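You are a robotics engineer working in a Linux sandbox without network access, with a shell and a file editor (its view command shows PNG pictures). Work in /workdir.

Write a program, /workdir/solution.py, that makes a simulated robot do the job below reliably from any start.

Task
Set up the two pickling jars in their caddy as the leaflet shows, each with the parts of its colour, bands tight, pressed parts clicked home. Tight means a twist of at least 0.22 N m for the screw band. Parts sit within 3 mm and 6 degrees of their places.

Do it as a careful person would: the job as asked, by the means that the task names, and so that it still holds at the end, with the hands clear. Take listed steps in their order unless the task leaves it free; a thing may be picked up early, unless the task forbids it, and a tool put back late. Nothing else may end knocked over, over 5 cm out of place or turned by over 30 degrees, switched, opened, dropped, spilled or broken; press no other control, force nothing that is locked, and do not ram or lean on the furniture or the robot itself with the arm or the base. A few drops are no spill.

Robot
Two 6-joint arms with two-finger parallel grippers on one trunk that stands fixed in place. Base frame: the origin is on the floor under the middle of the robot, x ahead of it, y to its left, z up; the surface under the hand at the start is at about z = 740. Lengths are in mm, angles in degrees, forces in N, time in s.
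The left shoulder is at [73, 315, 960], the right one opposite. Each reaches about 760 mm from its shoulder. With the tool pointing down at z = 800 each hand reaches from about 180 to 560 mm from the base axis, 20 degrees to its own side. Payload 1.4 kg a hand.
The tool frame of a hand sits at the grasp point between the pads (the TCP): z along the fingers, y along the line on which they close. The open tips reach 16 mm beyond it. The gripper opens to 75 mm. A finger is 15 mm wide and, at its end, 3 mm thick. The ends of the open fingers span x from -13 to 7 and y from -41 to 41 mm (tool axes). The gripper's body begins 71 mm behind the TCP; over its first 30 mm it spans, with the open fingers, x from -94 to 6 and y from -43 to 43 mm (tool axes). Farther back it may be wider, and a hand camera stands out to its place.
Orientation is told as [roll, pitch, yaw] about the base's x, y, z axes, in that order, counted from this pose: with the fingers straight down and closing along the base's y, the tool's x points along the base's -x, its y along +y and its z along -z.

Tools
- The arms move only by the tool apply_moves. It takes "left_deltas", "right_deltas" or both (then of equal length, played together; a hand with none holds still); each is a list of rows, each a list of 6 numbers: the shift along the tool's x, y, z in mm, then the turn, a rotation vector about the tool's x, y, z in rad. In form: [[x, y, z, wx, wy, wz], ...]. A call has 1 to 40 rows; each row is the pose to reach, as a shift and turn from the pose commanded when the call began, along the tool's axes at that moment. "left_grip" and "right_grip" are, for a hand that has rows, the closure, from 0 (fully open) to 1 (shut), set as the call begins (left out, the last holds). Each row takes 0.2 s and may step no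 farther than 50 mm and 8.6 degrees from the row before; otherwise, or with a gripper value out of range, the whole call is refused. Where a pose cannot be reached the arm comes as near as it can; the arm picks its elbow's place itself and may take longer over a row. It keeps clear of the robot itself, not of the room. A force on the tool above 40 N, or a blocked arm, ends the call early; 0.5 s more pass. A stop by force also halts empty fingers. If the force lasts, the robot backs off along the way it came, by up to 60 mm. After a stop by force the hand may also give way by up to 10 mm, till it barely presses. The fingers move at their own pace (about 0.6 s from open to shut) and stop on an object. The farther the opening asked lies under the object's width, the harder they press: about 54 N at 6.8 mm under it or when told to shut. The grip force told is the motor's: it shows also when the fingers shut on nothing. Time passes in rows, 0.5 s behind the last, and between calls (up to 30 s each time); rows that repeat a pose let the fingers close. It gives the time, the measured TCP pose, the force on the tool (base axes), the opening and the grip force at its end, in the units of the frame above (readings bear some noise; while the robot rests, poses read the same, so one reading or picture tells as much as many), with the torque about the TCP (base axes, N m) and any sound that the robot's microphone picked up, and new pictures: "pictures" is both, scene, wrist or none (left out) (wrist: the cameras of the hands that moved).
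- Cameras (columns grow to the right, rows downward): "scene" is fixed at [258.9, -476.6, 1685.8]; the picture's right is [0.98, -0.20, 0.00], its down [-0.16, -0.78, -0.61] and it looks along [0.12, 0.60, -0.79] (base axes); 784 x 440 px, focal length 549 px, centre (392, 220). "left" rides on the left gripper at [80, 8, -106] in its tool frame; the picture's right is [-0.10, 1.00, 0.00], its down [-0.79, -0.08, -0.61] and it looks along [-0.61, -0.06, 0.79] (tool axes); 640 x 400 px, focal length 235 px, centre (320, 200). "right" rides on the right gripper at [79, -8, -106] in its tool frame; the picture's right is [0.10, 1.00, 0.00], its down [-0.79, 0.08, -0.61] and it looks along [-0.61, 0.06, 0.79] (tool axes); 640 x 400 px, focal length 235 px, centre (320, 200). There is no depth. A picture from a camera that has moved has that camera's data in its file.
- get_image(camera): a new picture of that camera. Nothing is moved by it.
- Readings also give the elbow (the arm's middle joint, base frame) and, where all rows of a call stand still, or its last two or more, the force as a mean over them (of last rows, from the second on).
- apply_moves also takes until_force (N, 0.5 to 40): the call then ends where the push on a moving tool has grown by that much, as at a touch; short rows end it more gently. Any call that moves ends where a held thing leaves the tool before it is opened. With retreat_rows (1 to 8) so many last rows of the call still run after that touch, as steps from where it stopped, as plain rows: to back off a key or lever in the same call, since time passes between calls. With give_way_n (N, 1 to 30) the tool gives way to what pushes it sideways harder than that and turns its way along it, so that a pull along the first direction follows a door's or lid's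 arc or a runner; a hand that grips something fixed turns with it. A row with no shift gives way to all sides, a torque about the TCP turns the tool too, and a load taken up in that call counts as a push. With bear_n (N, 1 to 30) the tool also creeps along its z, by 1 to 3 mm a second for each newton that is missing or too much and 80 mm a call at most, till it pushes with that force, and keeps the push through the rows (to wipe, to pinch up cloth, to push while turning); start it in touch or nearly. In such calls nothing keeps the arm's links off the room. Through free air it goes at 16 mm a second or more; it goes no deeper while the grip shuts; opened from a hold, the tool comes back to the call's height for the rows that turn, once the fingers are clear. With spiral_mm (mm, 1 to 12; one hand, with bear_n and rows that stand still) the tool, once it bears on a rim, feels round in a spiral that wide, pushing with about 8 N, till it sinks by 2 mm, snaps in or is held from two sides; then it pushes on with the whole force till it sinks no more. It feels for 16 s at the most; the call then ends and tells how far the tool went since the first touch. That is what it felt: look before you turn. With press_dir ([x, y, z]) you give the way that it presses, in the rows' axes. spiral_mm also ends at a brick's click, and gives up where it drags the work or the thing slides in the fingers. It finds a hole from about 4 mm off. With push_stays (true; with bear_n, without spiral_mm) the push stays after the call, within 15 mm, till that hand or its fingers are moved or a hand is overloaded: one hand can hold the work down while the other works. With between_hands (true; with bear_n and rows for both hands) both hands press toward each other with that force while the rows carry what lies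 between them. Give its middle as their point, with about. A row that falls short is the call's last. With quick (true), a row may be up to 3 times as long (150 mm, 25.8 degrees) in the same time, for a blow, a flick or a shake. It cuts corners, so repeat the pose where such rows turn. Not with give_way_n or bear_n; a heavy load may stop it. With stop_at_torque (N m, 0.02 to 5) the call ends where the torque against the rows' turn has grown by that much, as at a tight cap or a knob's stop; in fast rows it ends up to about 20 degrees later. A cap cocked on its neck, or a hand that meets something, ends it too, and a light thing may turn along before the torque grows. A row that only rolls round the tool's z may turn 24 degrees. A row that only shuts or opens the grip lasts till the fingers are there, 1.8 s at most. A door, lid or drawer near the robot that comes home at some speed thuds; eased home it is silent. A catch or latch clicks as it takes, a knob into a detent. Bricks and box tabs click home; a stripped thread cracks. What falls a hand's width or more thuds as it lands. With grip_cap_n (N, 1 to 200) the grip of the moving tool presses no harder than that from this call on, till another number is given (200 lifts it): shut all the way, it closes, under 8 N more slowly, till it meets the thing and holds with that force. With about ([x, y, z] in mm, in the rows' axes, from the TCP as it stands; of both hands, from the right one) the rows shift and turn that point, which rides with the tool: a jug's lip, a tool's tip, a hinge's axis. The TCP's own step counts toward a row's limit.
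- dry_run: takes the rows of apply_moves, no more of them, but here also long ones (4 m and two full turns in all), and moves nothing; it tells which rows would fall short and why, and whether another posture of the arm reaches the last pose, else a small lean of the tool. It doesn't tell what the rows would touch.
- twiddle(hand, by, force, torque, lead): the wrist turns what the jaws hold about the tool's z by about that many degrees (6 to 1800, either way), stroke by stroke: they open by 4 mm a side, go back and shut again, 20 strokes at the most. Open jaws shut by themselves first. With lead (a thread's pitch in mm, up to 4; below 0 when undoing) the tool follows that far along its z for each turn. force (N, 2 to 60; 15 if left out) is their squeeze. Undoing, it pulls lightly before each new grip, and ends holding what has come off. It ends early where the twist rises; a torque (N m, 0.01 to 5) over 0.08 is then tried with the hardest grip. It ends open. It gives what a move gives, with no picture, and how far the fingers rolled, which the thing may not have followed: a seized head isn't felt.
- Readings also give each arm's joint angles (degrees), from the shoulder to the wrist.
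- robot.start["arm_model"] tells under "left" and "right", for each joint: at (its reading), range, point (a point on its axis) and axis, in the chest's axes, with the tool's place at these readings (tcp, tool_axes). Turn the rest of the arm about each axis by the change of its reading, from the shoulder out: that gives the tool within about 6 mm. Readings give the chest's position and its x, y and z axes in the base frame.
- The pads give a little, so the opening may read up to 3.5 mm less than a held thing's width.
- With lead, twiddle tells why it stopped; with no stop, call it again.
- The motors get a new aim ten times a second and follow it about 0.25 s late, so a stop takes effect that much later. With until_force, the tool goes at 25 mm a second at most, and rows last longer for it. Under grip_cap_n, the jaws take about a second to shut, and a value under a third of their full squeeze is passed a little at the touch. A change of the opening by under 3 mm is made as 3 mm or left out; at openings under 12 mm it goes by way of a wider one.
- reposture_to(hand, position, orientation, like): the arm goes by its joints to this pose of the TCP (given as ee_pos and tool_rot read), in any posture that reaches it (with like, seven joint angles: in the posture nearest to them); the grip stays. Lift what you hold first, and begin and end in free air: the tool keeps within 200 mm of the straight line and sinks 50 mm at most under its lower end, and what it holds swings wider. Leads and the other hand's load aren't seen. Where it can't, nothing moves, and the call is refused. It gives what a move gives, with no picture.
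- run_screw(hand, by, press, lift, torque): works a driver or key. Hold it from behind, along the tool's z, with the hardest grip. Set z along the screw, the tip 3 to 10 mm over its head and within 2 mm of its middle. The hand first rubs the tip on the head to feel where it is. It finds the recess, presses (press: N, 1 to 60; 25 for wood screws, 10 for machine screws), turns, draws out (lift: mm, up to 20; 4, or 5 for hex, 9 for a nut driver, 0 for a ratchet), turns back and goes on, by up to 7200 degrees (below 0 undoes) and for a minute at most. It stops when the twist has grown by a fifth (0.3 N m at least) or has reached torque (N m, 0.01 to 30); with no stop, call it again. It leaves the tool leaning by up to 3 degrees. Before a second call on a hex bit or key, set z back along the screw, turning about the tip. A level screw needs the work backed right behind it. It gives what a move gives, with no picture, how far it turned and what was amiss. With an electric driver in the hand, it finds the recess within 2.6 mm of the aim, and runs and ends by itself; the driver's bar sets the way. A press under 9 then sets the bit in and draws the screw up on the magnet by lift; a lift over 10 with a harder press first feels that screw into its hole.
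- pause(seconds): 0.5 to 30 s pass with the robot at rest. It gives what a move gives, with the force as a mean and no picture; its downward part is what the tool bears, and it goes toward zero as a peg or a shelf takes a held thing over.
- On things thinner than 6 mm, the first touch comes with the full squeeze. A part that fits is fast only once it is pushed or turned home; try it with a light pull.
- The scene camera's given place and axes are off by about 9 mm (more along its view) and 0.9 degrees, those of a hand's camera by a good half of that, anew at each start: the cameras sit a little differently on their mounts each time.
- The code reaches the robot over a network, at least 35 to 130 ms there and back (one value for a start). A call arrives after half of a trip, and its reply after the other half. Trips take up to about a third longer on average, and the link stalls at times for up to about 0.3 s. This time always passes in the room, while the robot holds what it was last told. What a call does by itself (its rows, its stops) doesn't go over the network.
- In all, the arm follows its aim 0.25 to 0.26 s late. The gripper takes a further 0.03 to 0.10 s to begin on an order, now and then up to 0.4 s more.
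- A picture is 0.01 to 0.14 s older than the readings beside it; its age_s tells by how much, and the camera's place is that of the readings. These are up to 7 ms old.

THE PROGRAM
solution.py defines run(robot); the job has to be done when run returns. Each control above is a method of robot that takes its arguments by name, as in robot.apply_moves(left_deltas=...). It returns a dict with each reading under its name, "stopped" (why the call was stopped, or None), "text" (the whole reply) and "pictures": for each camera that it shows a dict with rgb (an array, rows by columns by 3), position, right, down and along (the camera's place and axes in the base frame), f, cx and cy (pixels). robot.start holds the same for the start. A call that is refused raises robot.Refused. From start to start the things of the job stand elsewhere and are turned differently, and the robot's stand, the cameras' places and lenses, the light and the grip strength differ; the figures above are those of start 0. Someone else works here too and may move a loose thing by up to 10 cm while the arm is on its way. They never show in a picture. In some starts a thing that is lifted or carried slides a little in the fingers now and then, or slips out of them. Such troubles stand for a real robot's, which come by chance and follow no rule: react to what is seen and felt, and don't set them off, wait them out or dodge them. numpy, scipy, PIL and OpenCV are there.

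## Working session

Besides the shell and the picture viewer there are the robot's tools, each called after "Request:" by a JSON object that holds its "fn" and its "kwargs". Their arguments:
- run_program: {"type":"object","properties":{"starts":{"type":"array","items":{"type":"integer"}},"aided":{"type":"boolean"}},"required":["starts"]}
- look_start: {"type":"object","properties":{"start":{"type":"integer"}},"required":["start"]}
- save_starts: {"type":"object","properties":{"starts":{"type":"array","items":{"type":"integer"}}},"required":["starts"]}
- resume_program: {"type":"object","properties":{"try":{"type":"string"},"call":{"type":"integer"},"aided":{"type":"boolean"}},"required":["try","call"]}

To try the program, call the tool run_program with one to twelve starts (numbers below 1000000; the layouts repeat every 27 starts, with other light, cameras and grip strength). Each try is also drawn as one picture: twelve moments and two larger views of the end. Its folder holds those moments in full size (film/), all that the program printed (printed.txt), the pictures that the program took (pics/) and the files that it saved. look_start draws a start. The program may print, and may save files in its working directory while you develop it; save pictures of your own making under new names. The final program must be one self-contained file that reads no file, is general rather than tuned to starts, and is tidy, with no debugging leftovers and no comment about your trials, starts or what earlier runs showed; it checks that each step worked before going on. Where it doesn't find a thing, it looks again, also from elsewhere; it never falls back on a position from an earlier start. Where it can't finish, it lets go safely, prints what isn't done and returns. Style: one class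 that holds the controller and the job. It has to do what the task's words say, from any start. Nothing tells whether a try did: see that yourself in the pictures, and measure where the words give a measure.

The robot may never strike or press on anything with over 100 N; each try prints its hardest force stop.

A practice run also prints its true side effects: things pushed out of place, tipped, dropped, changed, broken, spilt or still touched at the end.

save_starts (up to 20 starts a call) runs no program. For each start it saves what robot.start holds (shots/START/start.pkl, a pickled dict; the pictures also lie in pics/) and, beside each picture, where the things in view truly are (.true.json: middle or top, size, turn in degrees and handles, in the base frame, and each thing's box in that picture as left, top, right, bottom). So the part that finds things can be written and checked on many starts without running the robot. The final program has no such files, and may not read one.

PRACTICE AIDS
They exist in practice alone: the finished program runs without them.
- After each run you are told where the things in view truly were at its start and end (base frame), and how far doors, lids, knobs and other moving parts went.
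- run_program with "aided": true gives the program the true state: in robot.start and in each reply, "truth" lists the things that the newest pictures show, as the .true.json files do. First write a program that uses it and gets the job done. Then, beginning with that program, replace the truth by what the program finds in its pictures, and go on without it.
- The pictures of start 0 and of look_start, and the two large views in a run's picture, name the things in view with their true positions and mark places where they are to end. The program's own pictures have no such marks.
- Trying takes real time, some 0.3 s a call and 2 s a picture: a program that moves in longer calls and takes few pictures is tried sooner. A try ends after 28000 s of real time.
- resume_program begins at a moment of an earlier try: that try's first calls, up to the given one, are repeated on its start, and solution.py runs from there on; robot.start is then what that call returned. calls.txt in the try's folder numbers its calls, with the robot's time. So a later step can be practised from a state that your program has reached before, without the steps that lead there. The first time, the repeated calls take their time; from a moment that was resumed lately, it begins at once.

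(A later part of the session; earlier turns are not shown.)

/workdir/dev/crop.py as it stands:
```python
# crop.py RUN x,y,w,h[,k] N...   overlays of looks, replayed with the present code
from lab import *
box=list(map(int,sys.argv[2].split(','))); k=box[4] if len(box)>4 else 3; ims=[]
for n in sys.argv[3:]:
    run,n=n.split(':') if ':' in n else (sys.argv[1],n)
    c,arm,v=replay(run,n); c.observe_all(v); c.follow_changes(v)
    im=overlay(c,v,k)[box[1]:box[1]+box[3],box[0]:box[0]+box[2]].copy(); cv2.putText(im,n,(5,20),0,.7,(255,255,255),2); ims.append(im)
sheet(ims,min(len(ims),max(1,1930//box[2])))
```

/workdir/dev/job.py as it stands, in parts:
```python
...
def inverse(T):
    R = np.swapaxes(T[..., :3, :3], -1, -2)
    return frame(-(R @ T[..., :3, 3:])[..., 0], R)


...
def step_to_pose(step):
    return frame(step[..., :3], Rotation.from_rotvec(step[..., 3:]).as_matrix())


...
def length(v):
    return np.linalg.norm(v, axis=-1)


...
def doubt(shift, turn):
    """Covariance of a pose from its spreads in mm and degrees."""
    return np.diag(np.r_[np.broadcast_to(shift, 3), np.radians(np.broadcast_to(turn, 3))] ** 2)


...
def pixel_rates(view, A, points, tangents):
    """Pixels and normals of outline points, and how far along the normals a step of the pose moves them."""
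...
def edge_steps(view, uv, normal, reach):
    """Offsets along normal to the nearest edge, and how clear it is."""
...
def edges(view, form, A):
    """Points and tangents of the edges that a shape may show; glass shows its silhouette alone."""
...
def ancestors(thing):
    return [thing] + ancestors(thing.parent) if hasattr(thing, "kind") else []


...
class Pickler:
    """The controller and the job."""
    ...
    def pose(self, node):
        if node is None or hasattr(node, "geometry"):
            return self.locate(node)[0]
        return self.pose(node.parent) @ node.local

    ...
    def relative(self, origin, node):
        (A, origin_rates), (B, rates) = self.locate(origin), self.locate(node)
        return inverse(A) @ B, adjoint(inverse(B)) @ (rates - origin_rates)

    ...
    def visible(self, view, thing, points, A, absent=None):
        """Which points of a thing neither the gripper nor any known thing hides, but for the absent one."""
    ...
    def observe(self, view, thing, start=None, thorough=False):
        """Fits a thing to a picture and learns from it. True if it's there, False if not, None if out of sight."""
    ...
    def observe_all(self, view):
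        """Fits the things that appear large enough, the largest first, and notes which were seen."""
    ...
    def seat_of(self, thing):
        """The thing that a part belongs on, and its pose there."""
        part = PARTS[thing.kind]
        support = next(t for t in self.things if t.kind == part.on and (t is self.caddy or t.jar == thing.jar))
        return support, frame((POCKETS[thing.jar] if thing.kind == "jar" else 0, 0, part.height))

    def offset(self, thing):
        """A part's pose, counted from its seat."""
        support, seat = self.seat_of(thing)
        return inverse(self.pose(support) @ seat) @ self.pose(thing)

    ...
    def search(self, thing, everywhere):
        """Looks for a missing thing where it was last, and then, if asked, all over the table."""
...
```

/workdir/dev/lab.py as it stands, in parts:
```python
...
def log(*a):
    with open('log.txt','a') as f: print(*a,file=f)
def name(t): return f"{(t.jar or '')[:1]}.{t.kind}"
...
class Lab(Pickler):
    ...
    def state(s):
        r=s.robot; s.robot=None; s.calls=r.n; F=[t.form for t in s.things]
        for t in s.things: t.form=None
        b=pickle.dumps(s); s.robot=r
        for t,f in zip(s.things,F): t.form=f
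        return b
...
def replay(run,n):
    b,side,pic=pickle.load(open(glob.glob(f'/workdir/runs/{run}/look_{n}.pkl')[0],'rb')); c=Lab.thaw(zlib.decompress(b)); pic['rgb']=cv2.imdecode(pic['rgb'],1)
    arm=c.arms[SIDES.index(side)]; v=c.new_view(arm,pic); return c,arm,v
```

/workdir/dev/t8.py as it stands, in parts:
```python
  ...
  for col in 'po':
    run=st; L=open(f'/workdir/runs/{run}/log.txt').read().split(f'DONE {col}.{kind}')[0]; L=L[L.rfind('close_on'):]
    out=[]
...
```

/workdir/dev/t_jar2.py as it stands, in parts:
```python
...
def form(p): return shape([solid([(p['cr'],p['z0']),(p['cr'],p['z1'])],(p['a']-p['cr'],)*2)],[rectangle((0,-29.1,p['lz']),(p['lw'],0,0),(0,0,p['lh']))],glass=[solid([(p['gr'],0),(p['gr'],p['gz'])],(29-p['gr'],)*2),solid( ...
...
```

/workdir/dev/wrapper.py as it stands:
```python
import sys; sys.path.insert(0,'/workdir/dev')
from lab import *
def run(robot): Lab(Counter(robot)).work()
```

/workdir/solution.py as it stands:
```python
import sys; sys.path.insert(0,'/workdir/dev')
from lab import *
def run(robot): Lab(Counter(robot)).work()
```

```bash
cd /workdir
cp dev/wrapper.py solution.py; cd dev; cat > t15.py <<'E'
from lab import *
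import sys
run=sys.argv[1]
for n in sys.argv[2:]:
    c,arm,v=replay(run,n); print('## look',n)
    orig=Pickler.observe
    def obs(view,thing,*a,**k):
        A,r=c.relative(arm.camera,thing); S=r@c.covariance@r.T; res=orig(c,view,thing,*a,**k); f=thing.fitted
        if f is not None: 
            B=c.relative(arm.camera,thing)[0]; m=np.r_[thing.form.middle,1]
            print('  ',name(thing),res,'n',f.count,'col %.2f sup %.2f merit %.2f'%(f.coloured,f.support,f.merit),'sd',np.sqrt(np.diag(S)[:3]).round(1),'moved(cam)',((B-A)@m)[:3].round(1),'dist',length(A[:3,3]).round())
        return res
    c.observe=obs; c.observe_all(v)
E
python t15.py 031_start52 797 799 805 819 836; python crop.py 031_start52 0,0,640,400,1.4 799 805
```

```text
## look 797
   .caddy True n 230 col 0.73 sup 0.71 merit 0.36 sd [0.9 0.9 0.9] moved(cam) [-1.5  0.1 -0.1] dist 343.0
   p.jar True n 68 col 0.90 sup 0.75 merit 0.40 sd [0.5 0.6 0.3] moved(cam) [ 0.1 -0.2  0.1] dist 306.0
   o.jar True n 106 col 0.94 sup 0.59 merit 0.24 sd [0.5 0.5 0.3] moved(cam) [0.1 0.1 0.1] dist 384.0
   p.bell True n 87 col 0.96 sup 0.81 merit 0.46 sd [0.8 0.4 0.5] moved(cam) [-0.   0.4 -0.5] dist 144.0
   .block True n 93 col 0.77 sup 0.91 merit 0.56 sd [0.4 0.3 0.4] moved(cam) [0.4 0.8 0.2] dist 290.0
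   .holder True n 21 col 1.00 sup 0.35 merit 0.00 sd [0.3 0.3 0.3] moved(cam) [ 0.  -0.1  0. ] dist 294.0
   o.airlock True n 67 col 0.74 sup 0.52 merit 0.17 sd [0.5 0.4 0.3] moved(cam) [ 0.2  0.4 -0.2] dist 377.0
   o.band True n 92 col 0.91 sup 0.75 merit 0.40 sd [0.4 0.4 0.2] moved(cam) [ 0.   0.1 -0.1] dist 376.0
   .block True n 36 col 0.56 sup 0.49 merit 0.14 sd [0.4 0.3 0.3] moved(cam) [0.1 0.1 0.2] dist 584.0
   p.cap True n 39 col 0.88 sup 0.67 merit 0.32 sd [0.3 0.3 0.3] moved(cam) [ 0.1 -0.  -0. ] dist 370.0
   o.bell True n 36 col 0.94 sup 0.48 merit 0.13 sd [0.3 0.2 0.3] moved(cam) [0.1 0.1 0.2] dist 487.0
## look 799
   o.jar True n 48 col 0.88 sup 0.73 merit 0.38 sd [1.2 1.2 0.8] moved(cam) [ 2.1 -1.3 -0.6] dist 328.0
   p.airlock True n 186 col 0.87 sup 0.52 merit 0.17 sd [0.7 0.5 0.4] moved(cam) [ 0.3 -0.5  0.2] dist 187.0
   p.band True n 36 col 0.80 sup 0.46 merit 0.11 sd [0.3 0.4 0.3] moved(cam) [ 0.2 -0.4 -0.4] dist 200.0
   o.airlock True n 135 col 0.69 sup 0.63 merit 0.28 sd [0.5 0.4 0.4] moved(cam) [-0.2  0.2 -0.1] dist 256.0
   p.bell True n 86 col 0.95 sup 0.73 merit 0.38 sd [0.4 0.2 0.2] moved(cam) [ 0.   0.  -0.1] dist 143.0
   o.band True n 120 col 0.77 sup 0.81 merit 0.46 sd [0.3 0.4 0.3] moved(cam) [ 0.   0.1 -0.4] dist 266.0
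   o.lid True n 23 col 1.00 sup 0.66 merit 0.31 sd [0.3 0.3 0.2] moved(cam) [-0.  0. -0.] dist 262.0
   .block True n 54 col 0.97 sup 0.96 merit 0.61 sd [0.6 0.4 0.4] moved(cam) [0.1 1.1 1.4] dist 506.0
   o.grommet True n 16 col 0.99 sup 0.66 merit 0.31 sd [0.2 0.4 0.2] moved(cam) [-0.  -0.  -0.1] dist 257.0
   o.bell False n 20 col 0.94 sup 0.23 merit -0.12 sd [0.4 0.3 0.3] moved(cam) [0. 0. 0.] dist 428.0
## look 805
   .caddy True n 24 col 0.84 sup 0.81 merit 0.46 sd [1.  1.  0.6] moved(cam) [-0.2 -1.2 -1.5] dist 288.0
   o.jar True n 87 col 0.98 sup 0.60 merit 0.25 sd [0.5 0.5 0.4] moved(cam) [ 0.4 -0.1  0. ] dist 314.0
   p.airlock True n 194 col 0.80 sup 0.51 merit 0.16 sd [0.4 0.4 0.3] moved(cam) [-0.   0.2  0.6] dist 175.0
   p.band True n 123 col 0.74 sup 0.37 merit 0.02 sd [0.3 0.3 0.2] moved(cam) [ 0.1 -0.2 -0.4] dist 187.0
   p.lid False n 40 col 1.00 sup 0.22 merit -0.13 sd [0.3 0.2 0.2] moved(cam) [0. 0. 0.] dist 183.0
   o.airlock True n 142 col 0.70 sup 0.74 merit 0.39 sd [0.4 0.3 0.3] moved(cam) [0.1 0.2 0.1] dist 247.0
   p.bell True n 86 col 0.62 sup 0.74 merit 0.39 sd [0.3 0.2 0.2] moved(cam) [0. 0. 0.] dist 143.0
   o.band True n 124 col 0.84 sup 0.75 merit 0.40 sd [0.3 0.3 0.2] moved(cam) [ 0.1  0.1 -0.2] dist 256.0
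   o.lid True n 26 col 1.00 sup 0.67 merit 0.32 sd [0.2 0.3 0.2] moved(cam) [-0.1  0.  -0.1] dist 253.0
   p.grommet False n 20 col 1.00 sup 0.08 merit -0.27 sd [0.3 0.2 0.2] moved(cam) [0. 0. 0.] dist 176.0
   .block True n 54 col 0.96 sup 0.93 merit 0.58 sd [0.5 0.3 0.4] moved(cam) [0.2 0.6 1. ] dist 498.0
   o.grommet True n 19 col 0.99 sup 0.58 merit 0.23 sd [0.2 0.3 0.2] moved(cam) [-0.  0.  0.] dist 248.0
   o.bell True n 25 col 0.99 sup 0.43 merit 0.08 sd [0.3 0.3 0.3] moved(cam) [0.  0.1 0.1] dist 418.0
## look 819
   .caddy True n 25 col 0.87 sup 0.77 merit 0.42 sd [1.2 1.1 0.7] moved(cam) [-0.8 -1.1 -1.6] dist 288.0
   o.jar True n 93 col 0.98 sup 0.65 merit 0.30 sd [0.5 0.5 0.4] moved(cam) [ 0.4 -0.   0. ] dist 314.0
   p.airlock True n 188 col 0.87 sup 0.45 merit 0.10 sd [0.7 0.7 0.3] moved(cam) [-0.3  0.1 -0. ] dist 175.0
   p.band True n 128 col 0.76 sup 0.38 merit 0.03 sd [0.3 0.4 0.2] moved(cam) [-0.1 -0.1  0.1] dist 187.0
   p.lid False n 40 col 1.00 sup 0.17 merit -0.18 sd [0.3 0.3 0.2] moved(cam) [0. 0. 0.] dist 183.0
   o.airlock True n 142 col 0.72 sup 0.69 merit 0.34 sd [0.4 0.3 0.3] moved(cam) [0.  0.1 0. ] dist 248.0
   p.bell True n 86 col 0.94 sup 0.75 merit 0.40 sd [0.2 0.1 0.1] moved(cam) [0. 0. 0.] dist 143.0
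   o.band True n 124 col 0.82 sup 0.80 merit 0.45 sd [0.3 0.3 0.2] moved(cam) [ 0.   0.  -0.1] dist 256.0
   o.lid True n 26 col 1.00 sup 0.71 merit 0.36 sd [0.3 0.3 0.2] moved(cam) [-0.1  0.   0. ] dist 253.0
   p.grommet False n 20 col 1.00 sup 0.06 merit -0.29 sd [0.3 0.3 0.2] moved(cam) [0. 0. 0.] dist 176.0
   .block True n 54 col 0.94 sup 0.96 merit 0.61 sd [0.7 0.5 0.4] moved(cam) [0.3 0.4 0.8] dist 499.0
   o.grommet True n 19 col 0.99 sup 0.54 merit 0.19 sd [0.2 0.4 0.2] moved(cam) [-0.  0. -0.] dist 249.0
   o.bell True n 28 col 0.94 sup 0.50 merit 0.15 sd [0.4 0.4 0.3] moved(cam) [0.  0.  0.1] dist 419.0
## look 836
   .caddy True n 28 col 0.86 sup 0.65 merit 0.30 sd [1.3 1.2 0.7] moved(cam) [-0.3 -0.6 -0.9] dist 287.0
   o.jar True n 95 col 0.97 sup 0.68 merit 0.33 sd [0.6 0.6 0.4] moved(cam) [0.6 0.1 0. ] dist 312.0
   p.airlock True n 190 col 0.95 sup 0.64 merit 0.29 sd [1.  0.9 0.3] moved(cam) [-0.8  0.1 -2.9] dist 174.0
   p.band True n 125 col 0.86 sup 0.72 merit 0.37 sd [0.3 0.4 0.2] moved(cam) [-0.1  0.1 -0.4] dist 183.0
   p.lid True n 40 col 1.00 sup 0.53 merit 0.18 sd [0.3 0.3 0.2] moved(cam) [-0.  0.  0.] dist 180.0
   o.airlock True n 143 col 0.70 sup 0.70 merit 0.35 sd [0.5 0.4 0.3] moved(cam) [0.  0.  0.2] dist 246.0
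   p.bell True n 86 col 0.89 sup 0.33 merit -0.02 sd [0.2 0.1 0.1] moved(cam) [-0.  0.  0.] dist 143.0
   o.band True n 128 col 0.81 sup 0.86 merit 0.51 sd [0.3 0.3 0.2] moved(cam) [ 0.  0. -0.] dist 254.0
   o.lid True n 26 col 1.00 sup 0.76 merit 0.41 sd [0.3 0.3 0.2] moved(cam) [-0.  0.  0.] dist 251.0
   p.grommet True n 22 col 1.00 sup 0.50 merit 0.15 sd [0.3 0.2 0.2] moved(cam) [-0.  0.  0.] dist 173.0
   .block True n 54 col 0.96 sup 0.97 merit 0.62 sd [0.8 0.6 0.4] moved(cam) [-0.3  0.3  0.1] dist 498.0
   o.grommet True n 20 col 0.96 sup 0.63 merit 0.28 sd [0.2 0.4 0.2] moved(cam) [0. 0. 0.] dist 247.0
   o.bell True n 30 col 0.88 sup 0.44 merit 0.09 sd [0.4 0.4 0.3] moved(cam) [-0.  0. -0.] dist 418.0Traceback (most recent call last):
  File "/workdir/dev/crop.py", line 3, in <module>
    box=list(map(int,sys.argv[2].split(','))); k=box[4] if len(box)>4 else 3; ims=[]
ValueError: invalid literal for int() with base 10: '1.4'
```

```bash
cd /workdir/dev; cat > t16.py <<'E'
from lab import *
import sys,re
def score(c,v,parts):
    tot=n=0
    for t in parts:
        A=c.relative(v.arm.camera,t)[0]; P,T=edges(v,t.form,A); s=c.visible(v,t,P,A)
        if s.sum()<3: continue
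        uv,normal,_=pixel_rates(v,A,P[s],T[s]); o,cl=edge_steps(v,uv,normal,1.5); tot+=(cl*(abs(o)<.8)).sum(); n+=s.sum()
    return tot/max(n,1),n
rng=np.random.default_rng(0)
for run in sys.argv[1:]:
    L=open(f'/workdir/runs/{run}/log.txt').read(); last=None
    for n,line in re.findall(r'look (\d+):(.* off .*)',L):
        z=float(re.search(r'off \[\s*\S+\s+\S+\s+(\S+?)\s*\]',line).group(1))
        c,arm,v=replay(run,n); h=arm.held
        if h.kind in('jar','tamper') or abs(z-PARTS[h.kind].depth-3.5)>3 or last==name(h): continue
        last=name(h); c.observe_all(v); sup=c.seat_of(h)[0]; jar=ancestors(sup)[-2]
        parts=[t for t in c.things if jar in ancestors(t) and t.kind not in('weight','bell')]
        s0,N=score(c,v,parts); o0=c.offset(h)[:3,3]
        c.covariance[jar.slot,jar.slot]+=doubt((2,2,1),(0,0,1)); base=c.state() if 0 else None
        keep=jar.local.copy(); best=(-1,None)
        for k in range(60):
            jar.local=keep@step_to_pose(np.r_[rng.normal(0,[1.6,1.6,1])*(k>0),0,0,0]); s=score(c,v,parts)[0]
            if s>best[0]: best=(s,jar.local)
        jar.local=best[1]
        for t in sorted(parts,key=lambda t:t.kind!='band')*2: c.observe(v,t)
        s1=score(c,v,parts)[0]; d=c.offset(h)[:3,3]-o0; cam=inverse(c.pose(sup))@c.pose(arm.camera); u=-cam[:2,3]/length(cam[:2,3])
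        print(run[-2:],n,name(h).ljust(10),'n',N,'support %.2f -> %.2f'%(s0,s1),'change along %.1f across %.1f z %.1f'%(d[:2]@u,np.cross(np.r_[u,0],d)[2],d[2]),flush=True)
E
(python t16.py 031_start52 031_start29 > ../v/o1.txt &) ; python t16.py 031_start30 031_start53 > ../v/o2.txt; sleep 20; cat ../v/o1.txt ../v/o2.txt
```

```text
52 173 p.weight   n 257 support 0.52 -> 0.63 change along -0.4 across 0.6 z 0.1
52 226 o.weight   n 221 support 0.40 -> 0.46 change along -1.1 across -0.0 z 0.7
52 295 p.lid      n 251 support 0.40 -> 0.59 change along 0.6 across -0.8 z 0.4
52 322 o.lid      n 225 support 0.61 -> 0.68 change along 0.3 across 0.1 z -0.5
52 518 o.band     n 342 support 0.54 -> 0.64 change along 0.1 across -0.0 z -0.1
52 616 p.grommet  n 476 support 0.64 -> 0.64 change along 0.4 across 0.0 z -0.0
52 664 o.grommet  n 424 support 0.73 -> 0.73 change along 0.5 across -0.1 z -0.4
52 730 p.airlock  n 374 support 0.68 -> 0.72 change along 0.2 across -0.1 z -0.1
52 763 o.airlock  n 149 support 0.77 -> 0.81 change along 0.3 across -0.4 z -1.3
52 805 p.bell     n 373 support 0.36 -> 0.63 change along 4.9 across -0.1 z -1.3
52 971 o.bell     n 488 support 0.65 -> 0.66 change along 0.4 across 0.0 z -0.6
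52 1182 p.bell     n 344 support 0.74 -> 0.74 change along 0.2 across -0.1 z -0.1
29 119 p.weight   n 178 support 0.57 -> 0.65 change along 0.3 across -0.1 z 0.2
29 148 o.weight   n 221 support 0.58 -> 0.61 change along 0.2 across 0.1 z -0.4
29 176 p.lid      n 160 support 0.71 -> 0.66 change along 0.1 across -0.4 z 0.2
29 199 o.lid      n 202 support 0.70 -> 0.67 change along 0.3 across 0.3 z -0.7
29 272 p.band     n 269 support 0.70 -> 0.66 change along 0.9 across 0.1 z -0.8
29 358 o.band     n 269 support 0.61 -> 0.70 change along 0.8 across 0.2 z -1.0
29 439 p.grommet  n 356 support 0.73 -> 0.73 change along 0.2 across -0.1 z -0.3
29 515 o.grommet  n 452 support 0.68 -> 0.66 change along -0.0 across 0.1 z -0.0
29 589 p.airlock  n 145 support 0.65 -> 0.68 change along -0.5 across -0.1 z 0.7
29 625 o.airlock  n 165 support 0.74 -> 0.78 change along -0.1 across 0.1 z -0.2
29 743 p.bell     n 418 support 0.71 -> 0.71 change along 0.4 across 0.0 z -0.6
29 774 o.bell     n 465 support 0.74 -> 0.73 change along -0.1 across 0.0 z 0.1
29 808 p.cap      n 383 support 0.71 -> 0.72 change along 0.3 across -0.1 z -0.3
29 856 o.cap      n 448 support 0.78 -> 0.79 change along 0.7 across 0.1 z -0.4
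30 304 o.weight   n 160 support 0.65 -> 0.64 change along 0.4 across 0.1 z -0.6
30 336 p.weight   n 223 support 0.76 -> 0.76 change along 0.1 across 0.1 z -0.2
30 379 o.lid      n 147 support 0.66 -> 0.65 change along 0.6 across 0.1 z -1.0
30 409 p.lid      n 227 support 0.38 -> 0.63 change along 1.0 across -0.4 z 0.1
30 440 o.band     n 239 support 0.76 -> 0.75 change along 0.0 across 0.0 z -0.1
30 551 p.band     n 232 support 0.77 -> 0.77 change along 0.6 across 0.1 z -0.3
30 638 o.grommet  n 439 support 0.75 -> 0.79 change along 0.4 across 0.1 z -0.4
30 682 p.grommet  n 423 support 0.76 -> 0.78 change along 0.2 across 0.0 z -0.2
30 856 o.airlock  n 371 support 0.79 -> 0.81 change along 0.3 across 0.1 z -0.1
30 968 p.airlock  n 314 support 0.58 -> 0.65 change along 0.0 across -0.1 z -0.1
30 1020 o.bell     n 452 support 0.75 -> 0.75 change along 0.1 across 0.1 z -0.1
30 1057 p.bell     n 448 support 0.77 -> 0.79 change along 0.6 across 0.1 z -0.7
30 1086 o.cap      n 460 support 0.74 -> 0.75 change along 0.0 across 0.2 z 0.0
30 1158 p.cap      n 430 support 0.79 -> 0.79 change along 0.1 across -0.0 z -0.1
53 147 p.weight   n 187 support 0.73 -> 0.74 change along 0.0 across -0.3 z -0.0
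53 173 o.weight   n 170 support 0.68 -> 0.65 change along 0.3 across -0.1 z -0.7
53 213 p.lid      n 181 support 0.67 -> 0.67 change along -0.2 across -0.2 z 1.0
53 239 o.lid      n 195 support 0.66 -> 0.69 change along -0.2 across 0.2 z 0.5
53 265 p.band     n 270 support 0.69 -> 0.69 change along 0.1 across -0.1 z 0.1
53 368 o.band     n 262 support 0.61 -> 0.73 change along 0.7 across -0.2 z -0.4
53 483 p.grommet  n 409 support 0.73 -> 0.74 change along -0.0 across -0.0 z -0.2
53 516 o.grommet  n 379 support 0.74 -> 0.76 change along 0.3 across 0.2 z -0.3
53 553 p.airlock  n 204 support 0.59 -> 0.67 change along -0.3 across 0.0 z -0.1
53 601 o.airlock  n 186 support 0.61 -> 0.71 change along 1.1 across -0.1 z 0.2
53 658 p.bell     n 340 support 0.71 -> 0.73 change along 0.1 across -0.0 z -0.2
53 763 o.bell     n 365 support 0.72 -> 0.72 change along -0.1 across 0.0 z 0.1
53 835 p.cap      n 423 support 0.76 -> 0.75 change along 0.3 across 0.0 z -0.3
53 869 o.cap      n 445 support 0.73 -> 0.73 change along 0.2 across -0.0 z -0.5
```

```bash
cd /workdir/runs; show(){ awk -v a=$2 -v b=$3 '{if(match($0,/(look |\[|call )[0-9]+/)){s=substr($0,RSTART,RLENGTH); gsub(/[^0-9]/,"",s); if(s+0>20 && $0!~/^ plan/ && $0!~/DONE/ && $0!~/inspect/) n=s+0}} n>=a&&n<=b' 031_start$1/log.txt | cut -c1-170; }; show 29 186 260; echo; show 30 85 135 ; echo; show 30 668 770
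```

```text
   look 186: o.lid(180,1.00,0.83)
   look 188: o.lid(183,1.00,0.78)
  close_on [188-191]  F [0.2 0.4 2.1] Mz 0.0 w 23.1
   look 193: o.lid(188,0.99,0.77)
 plan o.lid left cost 1.3 held -> seat [450. 142. 874.] yaw -24 lean -10 (0.0s)
   look 195: o.lid(183,0.97,0.66) off [ 0.1  1.  26.1] tilt 0.7
   look 199: o.jar(201,0.71,0.72) o.lid(183,0.98,0.65) off [-0.1  0.2  7.4] tilt 0.2
  bear [200-202] 3 off [0.2 0.6 4.3] tilt 0.4 F [-0.1  0.5  0. ] Mz -0.01 w 23.1
  bear [202-204] 6 off [0.3 0.7 4.3] tilt 0.4 F [ 0.   0.6 -0.1] Mz 0.0 w 23.1
   look 209: o.jar(202,0.69,0.72) o.lid(183,0.98,0.66) off [-1.   0.3  7.4] tilt 0.2
   look 211: o.jar(198,0.71,0.75) o.lid(183,0.99,0.68) off [-0.2 -1.   7.6] tilt 0.3
   look 213: o.jar(199,0.68,0.69) o.lid(183,0.98,0.66) off [0.1 0.2 9.7] tilt 0.2
  bear [214-216] 3 off [-0.5 -0.4  3.8] tilt 0.0 F [0.5 0.1 0.2] Mz -0.05 w 23.1
  bear [216-218] 6 off [-0.4 -0.3  3.6] tilt 0.1 F [-0.2  0.1 -0.4] Mz 0.03 w 23.1
   look 221: o.jar(201,0.75,0.69) o.lid(183,0.98,0.69) off [0.6 0.6 7.9] tilt 0.2
  bear [222-224] 3 off [0.3 0.8 3.7] tilt 0.5 F [ 1.5 -0.2  0.5] Mz 0.03 w 23.1
  bear [224-226] 6 off [0.5 0.7 3.9] tilt 0.5 F [ 0.5 -0.6 -0.2] Mz -0.01 w 23.1
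   look 230: o.jar(201,0.72,0.71) o.lid(183,0.97,0.69) off [0.4 0.5 8.5] tilt 0.2
  bear [231-233] 3 off [-0.2  0.9  3.9] tilt 0.4 F [ 0.2  0.3 -0.6] Mz 0.0 w 23.1
  bear [233-235] 6 off [-0.1  1.2  4.1] tilt 0.5 F [ 1.9 -0.7  0.5] Mz 0.01 w 23.1
MISHAP [235] o.lid: it doesn't go in ['g', 'insert']
  recover [235-239] off [ 0.1  1.2 18.5] tilt 0.2 F [-1.2  1.  -1.1] Mz 0.04 w 23.1
== o.lid at call 239 t 394.2 real 5900
 plan o.lid left cost 1.5 held -> seat [452. 144. 874.] yaw -69 lean -10 (0.0s)
   look 241: o.lid(183,0.94,0.74) off [ 0.4  0.7 25.1] tilt 0.2
   look 245: o.jar(171,0.88,0.77) o.lid(183,0.95,0.74) off [0.4 0.1 8.5] tilt 0.3
  bear [246-248] 6 off [1.1 1.8 2. ] tilt 0.5 F [-1.1  0.5  0. ] Mz -0.05 w 23.1
  insert [239-248] off [1.1 1.8 2. ] tilt 0.5 F [-1.1  0.5  0. ] Mz -0.05 w 23.1
   look 252: o.lid(182,1.00,0.79)
  leave [248-252]  F [-0.2  0.8 -0.4] Mz 0.01 w 34.1
== o.lid at call 252 t 409.5 real 5915
 DONE o.lid [ 1.4  2.  -0.5] tilt 0.1 
== p.band at call 252 t 409.5 real 5915
 plan p.band left cost 5.5 [290. 457. 760.] yaw 60 lean -15 -> seat [470. 272. 862.] yaw 21 lean -15 (0.1s)
   look 256: p.band(254,0.96,0.70)
   look 258: p.band(269,0.95,0.71)
  close_on [258-264]  F [ 0.2 -0.3 -0.2] Mz 0.0 w 55.7

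   look 87: o.jar(313,0.80,0.59) off [ 1.8 -0.8 26.7] tilt 0.3
   look 90: o.jar(312,0.80,0.59) off [-0.5  0.3 26.9] tilt 0.0
  bear [91-93] 3 off [-1.6  2.6 23.2] tilt 0.7 F [ 0.   1.  -0.2] Mz -0.01 w 48.0
  bear [93-95] 6 off [-2.7  2.5 23.2] tilt 1.0 F [-1.6 -0.1 -1.3] Mz 0.01 w 48.0
   look 100: o.jar(312,0.81,0.62) off [-0.2  0.9 28.3] tilt 0.1
   look 102: o.jar(311,0.80,0.59) off [-0.1 -0.2 27.2] tilt 0.0
  bear [103-105] 3 off [-0.7  3.1 23.9] tilt 0.5 F [0.3 0.5 0.9] Mz -0.01 w 48.0
  bear [105-107] 6 off [-1.2  3.1 23.9] tilt 0.6 F [-0.3 -0.8  1.9] Mz 0.03 w 48.0
   look 113: o.jar(311,0.81,0.61) off [-0.1  1.6 28.3] tilt 0.3
   look 118: o.jar(310,0.81,0.64) off [-1.6  1.2 29.3] tilt 0.4
   look 123: o.jar(310,0.81,0.63) off [ 0.3  2.  29. ] tilt 0.4
   look 125: o.jar(310,0.80,0.60) off [ 0.2 -0.1 27.5] tilt 0.1
  bear [126-128] 3 off [-1.2  3.2 23.8] tilt 0.7 F [1.3 0.2 0.3] Mz -0.04 w 48.0
  bear [128-130] 6 off [-1.1  3.3 23.6] tilt 0.8 F [-1.7 -1.8  0. ] Mz 0.0 w 48.0
MISHAP [130] o.jar: it doesn't go in ['g', 'insert']
  recover [130-134] off [-2.   7.4 38.3] tilt 1.0 F [ 3.1  0.8 -3.8] Mz 0.02 w 48.0
== o.jar at call 134 t 224.1 real 5747
 plan o.jar right cost 3.8 held -> seat [ 554. -262.  858.] yaw -14 lean -32 (0.0s)

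 drag p.cap [736. 188. 747.] left 10.7 [-41.  19.  -0.] z [ 0.7  -0.32 -0.64] x [ 0.41  0.91 -0.  ]
   look 674: p.grommet(66,0.45,0.36) o.bell(112,1.00,0.71)
 plan p.grommet right cost 4.8 held -> seat [ 546. -130.  881.] yaw 27 lean -33 (0.0s)
   look 677: p.lid(76,1.00,0.75) p.band(197,0.93,0.87) p.grommet(65,0.54,0.51) off [ 2.7 -3.4 26.9] tilt 0.4
   look 682: p.lid(67,0.99,0.57) p.band(194,0.92,0.88) p.grommet(81,0.95,0.71) off [-2.9  2.7 11.2] tilt 15.3
   look 687: p.lid(67,0.99,0.65) p.band(191,0.90,0.89) p.grommet(81,0.84,0.73) off [-0.5  0.3 10.6] tilt 0.5
  bear [688-690] 3 off [ 0.3 -0.1  5.8] tilt 0.2 F [-0.9 -0.3 -1.1] Mz -0.04 w 21.3
  bear [690-692] 6 off [0.1 1.  5.1] tilt 0.4 F [-1.  -0.5  0. ] Mz -0.01 w 21.3
   look 699: p.lid(75,0.99,0.67) p.band(197,0.86,0.90) p.grommet(80,0.86,0.79) off [ 0.6  0.8 12.6] tilt 0.3
   look 701: p.lid(72,0.97,0.71) p.band(196,0.87,0.89) p.grommet(80,0.84,0.78) off [ 0.5  0.2 12.2] tilt 0.3
  bear [702-704] 3 off [2.  0.4 5.9] tilt 0.6 F [-1.2 -0.4 -1. ] Mz 0.04 w 21.3
  bear [704-706] 6 off [ 2.1 -0.   5.4] tilt 0.3 F [-2.  -1.1 -0.8] Mz -0.01 w 21.3
   look 711: p.lid(68,0.97,0.63) p.band(190,0.90,0.89) p.grommet(80,0.80,0.72) off [-0.3 -0.2 11. ] tilt 0.3
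  bear [712-714] 3 off [ 0.2 -0.1  6. ] tilt 0.2 F [-1.4 -0.8 -0.6] Mz 0.02 w 21.3
  bear [714-716] 6 off [-0.3  0.4  5.5] tilt 0.1 F [-0.7 -0.1  0.3] Mz -0.01 w 21.3
   look 723: p.lid(73,0.99,0.66) p.band(198,0.88,0.91) p.grommet(80,0.83,0.76) off [-0.4  1.2 12.2] tilt 0.3
   look 728: p.lid(77,0.99,0.65) p.band(200,0.86,0.88) p.grommet(80,0.82,0.76) off [ 0.5  1.3 12.8] tilt 0.3
   look 730: p.lid(72,0.95,0.63) p.band(195,0.86,0.90) p.grommet(80,0.77,0.75) off [-0.2  0.1 12.2] tilt 0.1
  bear [731-733] 3 off [0.7 1.7 5.3] tilt 0.4 F [-2.8 -0.9  0.4] Mz 0.02 w 21.3
  bear [733-735] 6 off [1.1 1.3 5.3] tilt 0.2 F [-2.6 -0.9 -0.2] Mz -0.01 w 21.3
MISHAP [735] p.grommet: it doesn't go in ['g', 'insert']
  recover [735-739] off [ 3.   3.5 18.7] tilt 0.2 F [-0.1  0.4 -0.8] Mz 0.0 w 21.3
== p.grommet at call 739 t 1164.9 real 6701
 plan p.grommet right cost 8.6 held -> seat [ 544. -121.  880.] yaw -18 lean -35 (1.6s)
   look 741: p.lid(79,0.99,0.72) p.band(196,0.92,0.84) p.grommet(80,0.90,0.65) off [ 2.  -0.6 26.3] tilt 0.2
   look 748: p.lid(75,0.92,0.65) p.band(198,0.89,0.85) p.grommet(80,0.87,0.65) off [ 0.3  1.5 12.9] tilt 0.3
   look 751: p.jar(198,0.49,0.69) p.lid(60,0.80,0.69) p.band(192,0.93,0.89) p.grommet(80,0.87,0.65) off [-0.4  0.1  9.5] tilt 0.2
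  bear [752-754] 3 off [1.1 1.8 4.2] tilt 0.4 F [-1.6 -0.5  1.2] Mz 0.02 w 21.3
  bear [754-756] 6 off [1.1 1.9 4.6] tilt 0.3 F [-2.2 -1.2  0.2] Mz 0.05 w 21.3
  insert [739-756] off [1.1 1.9 4.6] tilt 0.3 F [-2.2 -1.2  0.2] Mz 0.05 w 21.3
  press [756-764] off [1.8 3.3 5. ] tilt 0.5 F [-0.8 -1.1 -0.5] Mz -0.02 w 20.9
MISHAP [764] p.grommet: it doesn't go home []
  recover [764-768] off [ 2.3  2.8 20.3] tilt 0.5 F [ 0.1 -0.7  0.6] Mz 0.0 w 21.3
== p.grommet at call 768 t 1210.2 real 6783
 plan p.grommet right cost 9.2 held -> RELAY [ 371. -536.  762.] yaw -14 lean -35 (1.5s)
  set_down [768-779]  F [ 0.3 -0.8 -1. ] Mz 0.0 w 38.5
```

```bash
cd /workdir; ls; wc -l src/*; cat build.sh; cat src/a_head.py src/d_hand.py
```

```text
build.sh
dev
pics
runs
shots
solution.py
src
src_v1
start0
v
   177 src/a_head.py
   161 src/b_shapes.py
   238 src/c_vision.py
    78 src/d_hand.py
   499 src/e_model.py
   213 src/f_move.py
   167 src/g_plan.py
   273 src/h_work.py
   207 src/i_job.py
  2013 total
#!/bin/sh
cat /workdir/src/[a-z]_*.py > /workdir/dev/job.py
"""Sets up the two pickling jars in their caddy, step by step as the leaflet shows.

One Kalman filter holds the pose of every thing together with the errors of both arms and their
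cameras; each hand picture updates it by fitting the outlines of the things' shapes to the edges.
Grasps, places to hand things over and paths are searched anew from that model before each move.
The arms are soft, so a push is commanded as the joint offsets that yield the wanted force.
Lengths are in mm, angles in rad unless they are given to np.radians, forces in N.
"""
from contextlib import contextmanager, suppress
from itertools import product
from types import SimpleNamespace

import cv2
import numpy as np
from scipy.spatial.transform import Rotation

cv2.setNumThreads(1)

TABLE = 740.0
TRUNK = np.array([135.0, 420.0, 1000.0])
UP = np.array([0.0, 0.0, 1.0])
DOWN = np.diag([-1.0, 1.0, -1.0])


class Record(SimpleNamespace):
    """Named values; a record equals only itself."""

    __eq__, __ne__, __hash__ = object.__eq__, object.__ne__, object.__hash__


# ---------------------------------------------------------------- poses

def frame(p=(0, 0, 0), R=np.eye(3)):
    p, R = np.asarray(p, float), np.asarray(R, float)
    T = np.zeros(np.broadcast_shapes(p.shape[:-1], R.shape[:-2]) + (4, 4))
    T[..., :3, :3], T[..., :3, 3], T[..., 3, 3] = R, p, 1
    return T


def spin(axis, angle):
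    c, s = np.cos(angle), np.sin(angle)
    i, j = (axis + 1) % 3, (axis + 2) % 3
    R = np.zeros(np.shape(angle) + (3, 3))
    R[..., axis, axis], R[..., i, i], R[..., j, j], R[..., i, j], R[..., j, i] = 1, c, c, -s, s
    return R


def inverse(T):
    R = np.swapaxes(T[..., :3, :3], -1, -2)
    return frame(-(R @ T[..., :3, 3:])[..., 0], R)


def apply(T, points):
    return points @ np.swapaxes(T[..., :3, :3], -1, -2) + T[..., None, :3, 3]


def step_to_pose(step):
    return frame(step[..., :3], Rotation.from_rotvec(step[..., 3:]).as_matrix())


def pose_to_step(T):
    return np.concatenate([T[..., :3, 3], Rotation.from_matrix(T[..., :3, :3]).as_rotvec()], -1)


def adjoint(T):
    R = T[:3, :3]
    return np.block([[R, np.cross(T[:3, 3], R.T).T], [np.zeros((3, 3)), R]])


def heading(v):
    return np.arctan2(v[..., 1], v[..., 0])


def wrapped(angle):
    return (angle + np.pi) % (2 * np.pi) - np.pi


def length(v):
    return np.linalg.norm(v, axis=-1)


def ramp(x, low, high):
    return np.clip((x - low) / (high - low), 0, 1)


def doubt(shift, turn):
    """Covariance of a pose from its spreads in mm and degrees."""
    return np.diag(np.r_[np.broadcast_to(shift, 3), np.radians(np.broadcast_to(turn, 3))] ** 2)


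# ---------------------------------------------------------------- arms

JOINTS = [0, 1, 3, 4, 5, 6]
AXES = [2, 1, 1, 1, 0, 2]
REST = np.radians([0, 0, 90, 90, 90, 0])
STIFFNESS = np.array([80.0, 80.0, 80.0, 10.0, 10.0, 10.0])
FRICTION = np.radians([0.19, 0.6, 0.41, 0.3, 0.36, 0.34])
# Spread of the joints' reading errors: offset, drift, play under load, flex per N m, backlash.
JOINT_DOUBT = np.radians([[1.5, 1.5, 1.5, 4.0, 2.0, 2.0],
                          [0.07, 0.04, 0.05, 0.12, 0.12, 0.1],
                          [0.0, 0.0, 0.0, 0.4, 0.25, 0.0],
                          [0.03, 0.05, 0.15, 0.6, 0.4, 0.0],
                          [0.15, 0.03, 0.03, 0.05, 0.08, 0.1]])


def arm_geometry(model, chest):
    """Joint centres, signs and limits, with the angles counted from the posture REST."""
    points = np.array(model["point"])[JOINTS] + chest
    axes = np.array(model["axis"])[JOINTS]
    tcp = np.array(model["tcp"]) + chest
    back = REST - np.radians(model["at"])[JOINTS]
    for i in range(6):
        R = Rotation.from_rotvec(axes[i] * back[i]).as_matrix()
        points[i + 1:] = (points[i + 1:] - points[i]) @ R.T + points[i]
        axes[i + 1:] = axes[i + 1:] @ R.T
        tcp = R @ (tcp - points[i]) + points[i]
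    points = points.round()
    points[4] = points[5] = points[5, 0], points[5, 1], points[4, 2]
    sign = np.sign(axes[range(6), AXES])
    limits = np.sort(sign[:, None] * (np.radians(model["range"])[JOINTS] - REST[:, None]), axis=1)
    limits[2:4, 0] = np.radians([-71, -165])
    return Record(points=points, tcp=tcp, sign=sign, limits=limits)


def links(geometry, q):
    """Poses of the six joints and of the tool."""
    T, poses = np.eye(4), []
    for i, offset in enumerate(np.diff(geometry.points, axis=0, prepend=0)):
        T = T @ frame(offset, spin(AXES[i], q[..., i]))
        poses.append(T)
    return np.stack(poses + [T @ frame(geometry.tcp - geometry.points[5], DOWN)], axis=-3)


def tool_at(geometry, q):
    return links(geometry, q)[..., 6, :, :]


def joints_for(geometry, T):
    """Inverse kinematics; a pose out of reach yields the arm stretched toward it."""
    R = T[..., :3, :3] @ DOWN
    wrist = T[..., :3, 3] - R @ (geometry.tcp - geometry.points[5]) - geometry.points[0]
    swing = heading(wrist)
    M = spin(2, -swing) @ R
    slope = np.arctan2(M[..., 0, 2], M[..., 2, 2])
    stub, upper, fore, drop = np.diff(geometry.points[:5], axis=0) @ [1, 0, 1j]
    reach = length(wrist[..., :2]) + 1j * wrist[..., 2] - stub - drop * np.exp(-1j * slope)
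    cosine = (abs(reach) ** 2 - abs(upper) ** 2 - abs(fore) ** 2) / (2 * abs(upper * fore))
    elbow = np.maximum(np.arccos(np.clip(cosine, -1, 1)) + np.angle(fore / upper), geometry.limits[2, 0])
    shoulder = np.angle((upper + fore * np.exp(-1j * elbow)) / reach)
    return np.stack([swing, shoulder, elbow, wrapped(slope - shoulder - elbow),
                     -np.arcsin(np.clip(M[..., 1, 2], -1, 1)), np.arctan2(M[..., 1, 0], M[..., 1, 1])], -1)


def joint_axes(poses):
    return np.stack([poses[..., i, :3, axis] for i, axis in enumerate(AXES)], axis=-2)


def torques(poses, point, force):
    """Joint torques (N m) of a force that acts at a point of the last link."""
    lever = (point[..., None, :] - poses[..., :6, :3, 3]) / 1000
    return (np.cross(lever, np.asarray(force)[..., None, :]) * joint_axes(poses)).sum(-1)


def gravity_torques(poses):
    P = poses[..., :3, 3]
    hand = (poses[..., 6, :, :] @ [-44, 0, -100, 1])[..., :3]
    centres = [(P[..., i, :] + P[..., i + 1, :]) / 2 for i in (1, 2, 3)] + [P[..., 5, :], hand]
    return sum(torques(poses, centre, -9.81 * mass * UP) * (np.arange(6) <= i + 1)
               for i, (centre, mass) in enumerate(zip(centres, (1.4, 1.0, 0.45, 0.4, 0.7))))


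def error_terms(geometry, q, load, slack):
    """What each row of JOINT_DOUBT is multiplied by, at a posture and a load on the tool."""
    poses = links(geometry, q)
    torque = gravity_torques(poses) + torques(poses, poses[..., 6, :3, 3], load)
    return np.stack(np.broadcast_arrays(1.0, 1.0, np.tanh(torque / 0.1), torque, slack), axis=-2)


# ---------------------------------------------------------------- the hand

PAD = np.array([-1.0, 0.0, 9.0])
TIP = np.array([-1.0, 0.0, 16.0])
HOOK = np.array([-5.0, 0.0, 13.0])
OPEN = 75.0
# Balls that fill the hand, as x, y, z and radius; a finger's y is counted from the face of its pad.
FINGER_BALLS = np.array([
    [4, 1.5, 14, 2], [3, 2.5, 7, 3], [2, 3.5, -2, 4], [1, 4.5, -12, 5], [-2, 8, -27, 8], [-6, 11, -44, 12],
    [-7, 13, -62, 14], [-6, 1.5, 13, 2], [-10, 2, 6, 2.5], [-17, 2.5, -2, 3], [-25, 3, -11, 3.5], [-33, 4, -20, 4],
    [-44, 5, -32, 5], [-58, 5, -45, 6], [-75, 5, -55, 7], [-88, 4, -62, 6], [-25, 8, -40, 9], [-35, 10, -60, 12],
    [-58, 8, -62, 9]])
BODY_BALLS = np.array([[x, y, -86, 18] for x in (-10, -44, -78) for y in (-29, 0, 29)] + [
    [-44, 0, -122, 38], [-44, 0, -166, 42], [87, 0, -115, 25], [55, 0, -135, 18], [20, 0, -140, 18]])
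ARM_RADII = np.array([45, 40, 40])


def hand_balls(opening):
    finger = FINGER_BALLS + [0, opening / 2, 0, 0]
    return np.vstack([finger, finger * [1, -1, 1, 1], BODY_BALLS])


def arm_balls(poses):
    """Centres of balls round the wrist and the forearm."""
    elbow, wrist = poses[..., 2, :3, 3], poses[..., 3, :3, 3]
    return np.stack([wrist, 0.7 * wrist + 0.3 * elbow, 0.4 * wrist + 0.6 * elbow], axis=-2)


def hand_pose(point, yaw, pitch):
    """The tool's pose with the pads at a point; below zero, pitch swings the fingers ahead."""
    return frame(point, spin(2, yaw) @ spin(1, pitch) @ DOWN) @ frame(-PAD)


def lean(tool):
    """A tool's pitch in degrees."""
    return np.degrees(np.arctan2(tool[..., 2, 0], -tool[..., 2, 2]))


def rolled(tools, angles):
    """Tools turned about their pads so that one finger sinks and the other rises."""
    pads = apply(tools, PAD[None])[..., 0, :]
    turns = np.cross(tools[..., :3, 1], UP) * angles[..., None]
    return frame(pads, Rotation.from_rotvec(turns.reshape(-1, 3)).as_matrix().reshape(turns.shape + (3,))) @ frame(-pads) @ tools


def raised(T, height):
    return frame(np.multiply.outer(height, UP)) @ T


def joint_margin(geometry, q):
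    return np.minimum(q - geometry.limits[:, 0], geometry.limits[:, 1] - q).min(-1)


def trunk_gap(geometry, q, balls):
    """How far the hand stays from the zone that the robot keeps clear round its trunk."""
    P = abs(apply(tool_at(geometry, q), balls[:, :3]))
    return (length(np.maximum(P - TRUNK, 0)) - balls[:, 3]).min(-1) - 32


def paced(geometry, postures, speed):
    """Rows of postures along a path, with a soft start and end, at a speed in mm a row."""
    postures = np.array(postures)
    turns = np.degrees(abs(np.diff(postures, axis=0)))
    shifts = length(np.diff(tool_at(geometry, postures)[:, :3, 3], axis=0))
    way = np.r_[0, np.cumsum(np.max([turns.max(1) / 3, turns.sum(1) / 7, shifts / speed], axis=0) + 1e-6)]
    count = int(way[-1] + min(way[-1], 2) + 1)
    steps = np.minimum(np.minimum(np.arange(1, count + 1), np.arange(count, 0, -1)), 3)
    return np.column_stack([np.interp(np.cumsum(steps) * way[-1] / steps.sum(), way, q) for q in postures.T])


def subdivided(geometry, start, commands):
    """The commands within the joints' limits, with rows put in where a step would be too long."""
    commands = np.clip(np.vstack([start, commands]), *geometry.limits.T)
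    tools = tool_at(geometry, commands)
    steps = pose_to_step(inverse(tools[:-1]) @ tools[1:])
    counts = 1 + np.maximum(length(steps[:, :3]) / 47, length(steps[:, 3:]) / 0.14).astype(int)
    return np.vstack([np.linspace(a, b, count + 1)[1:] for a, b, count in zip(commands, commands[1:], counts)])
```

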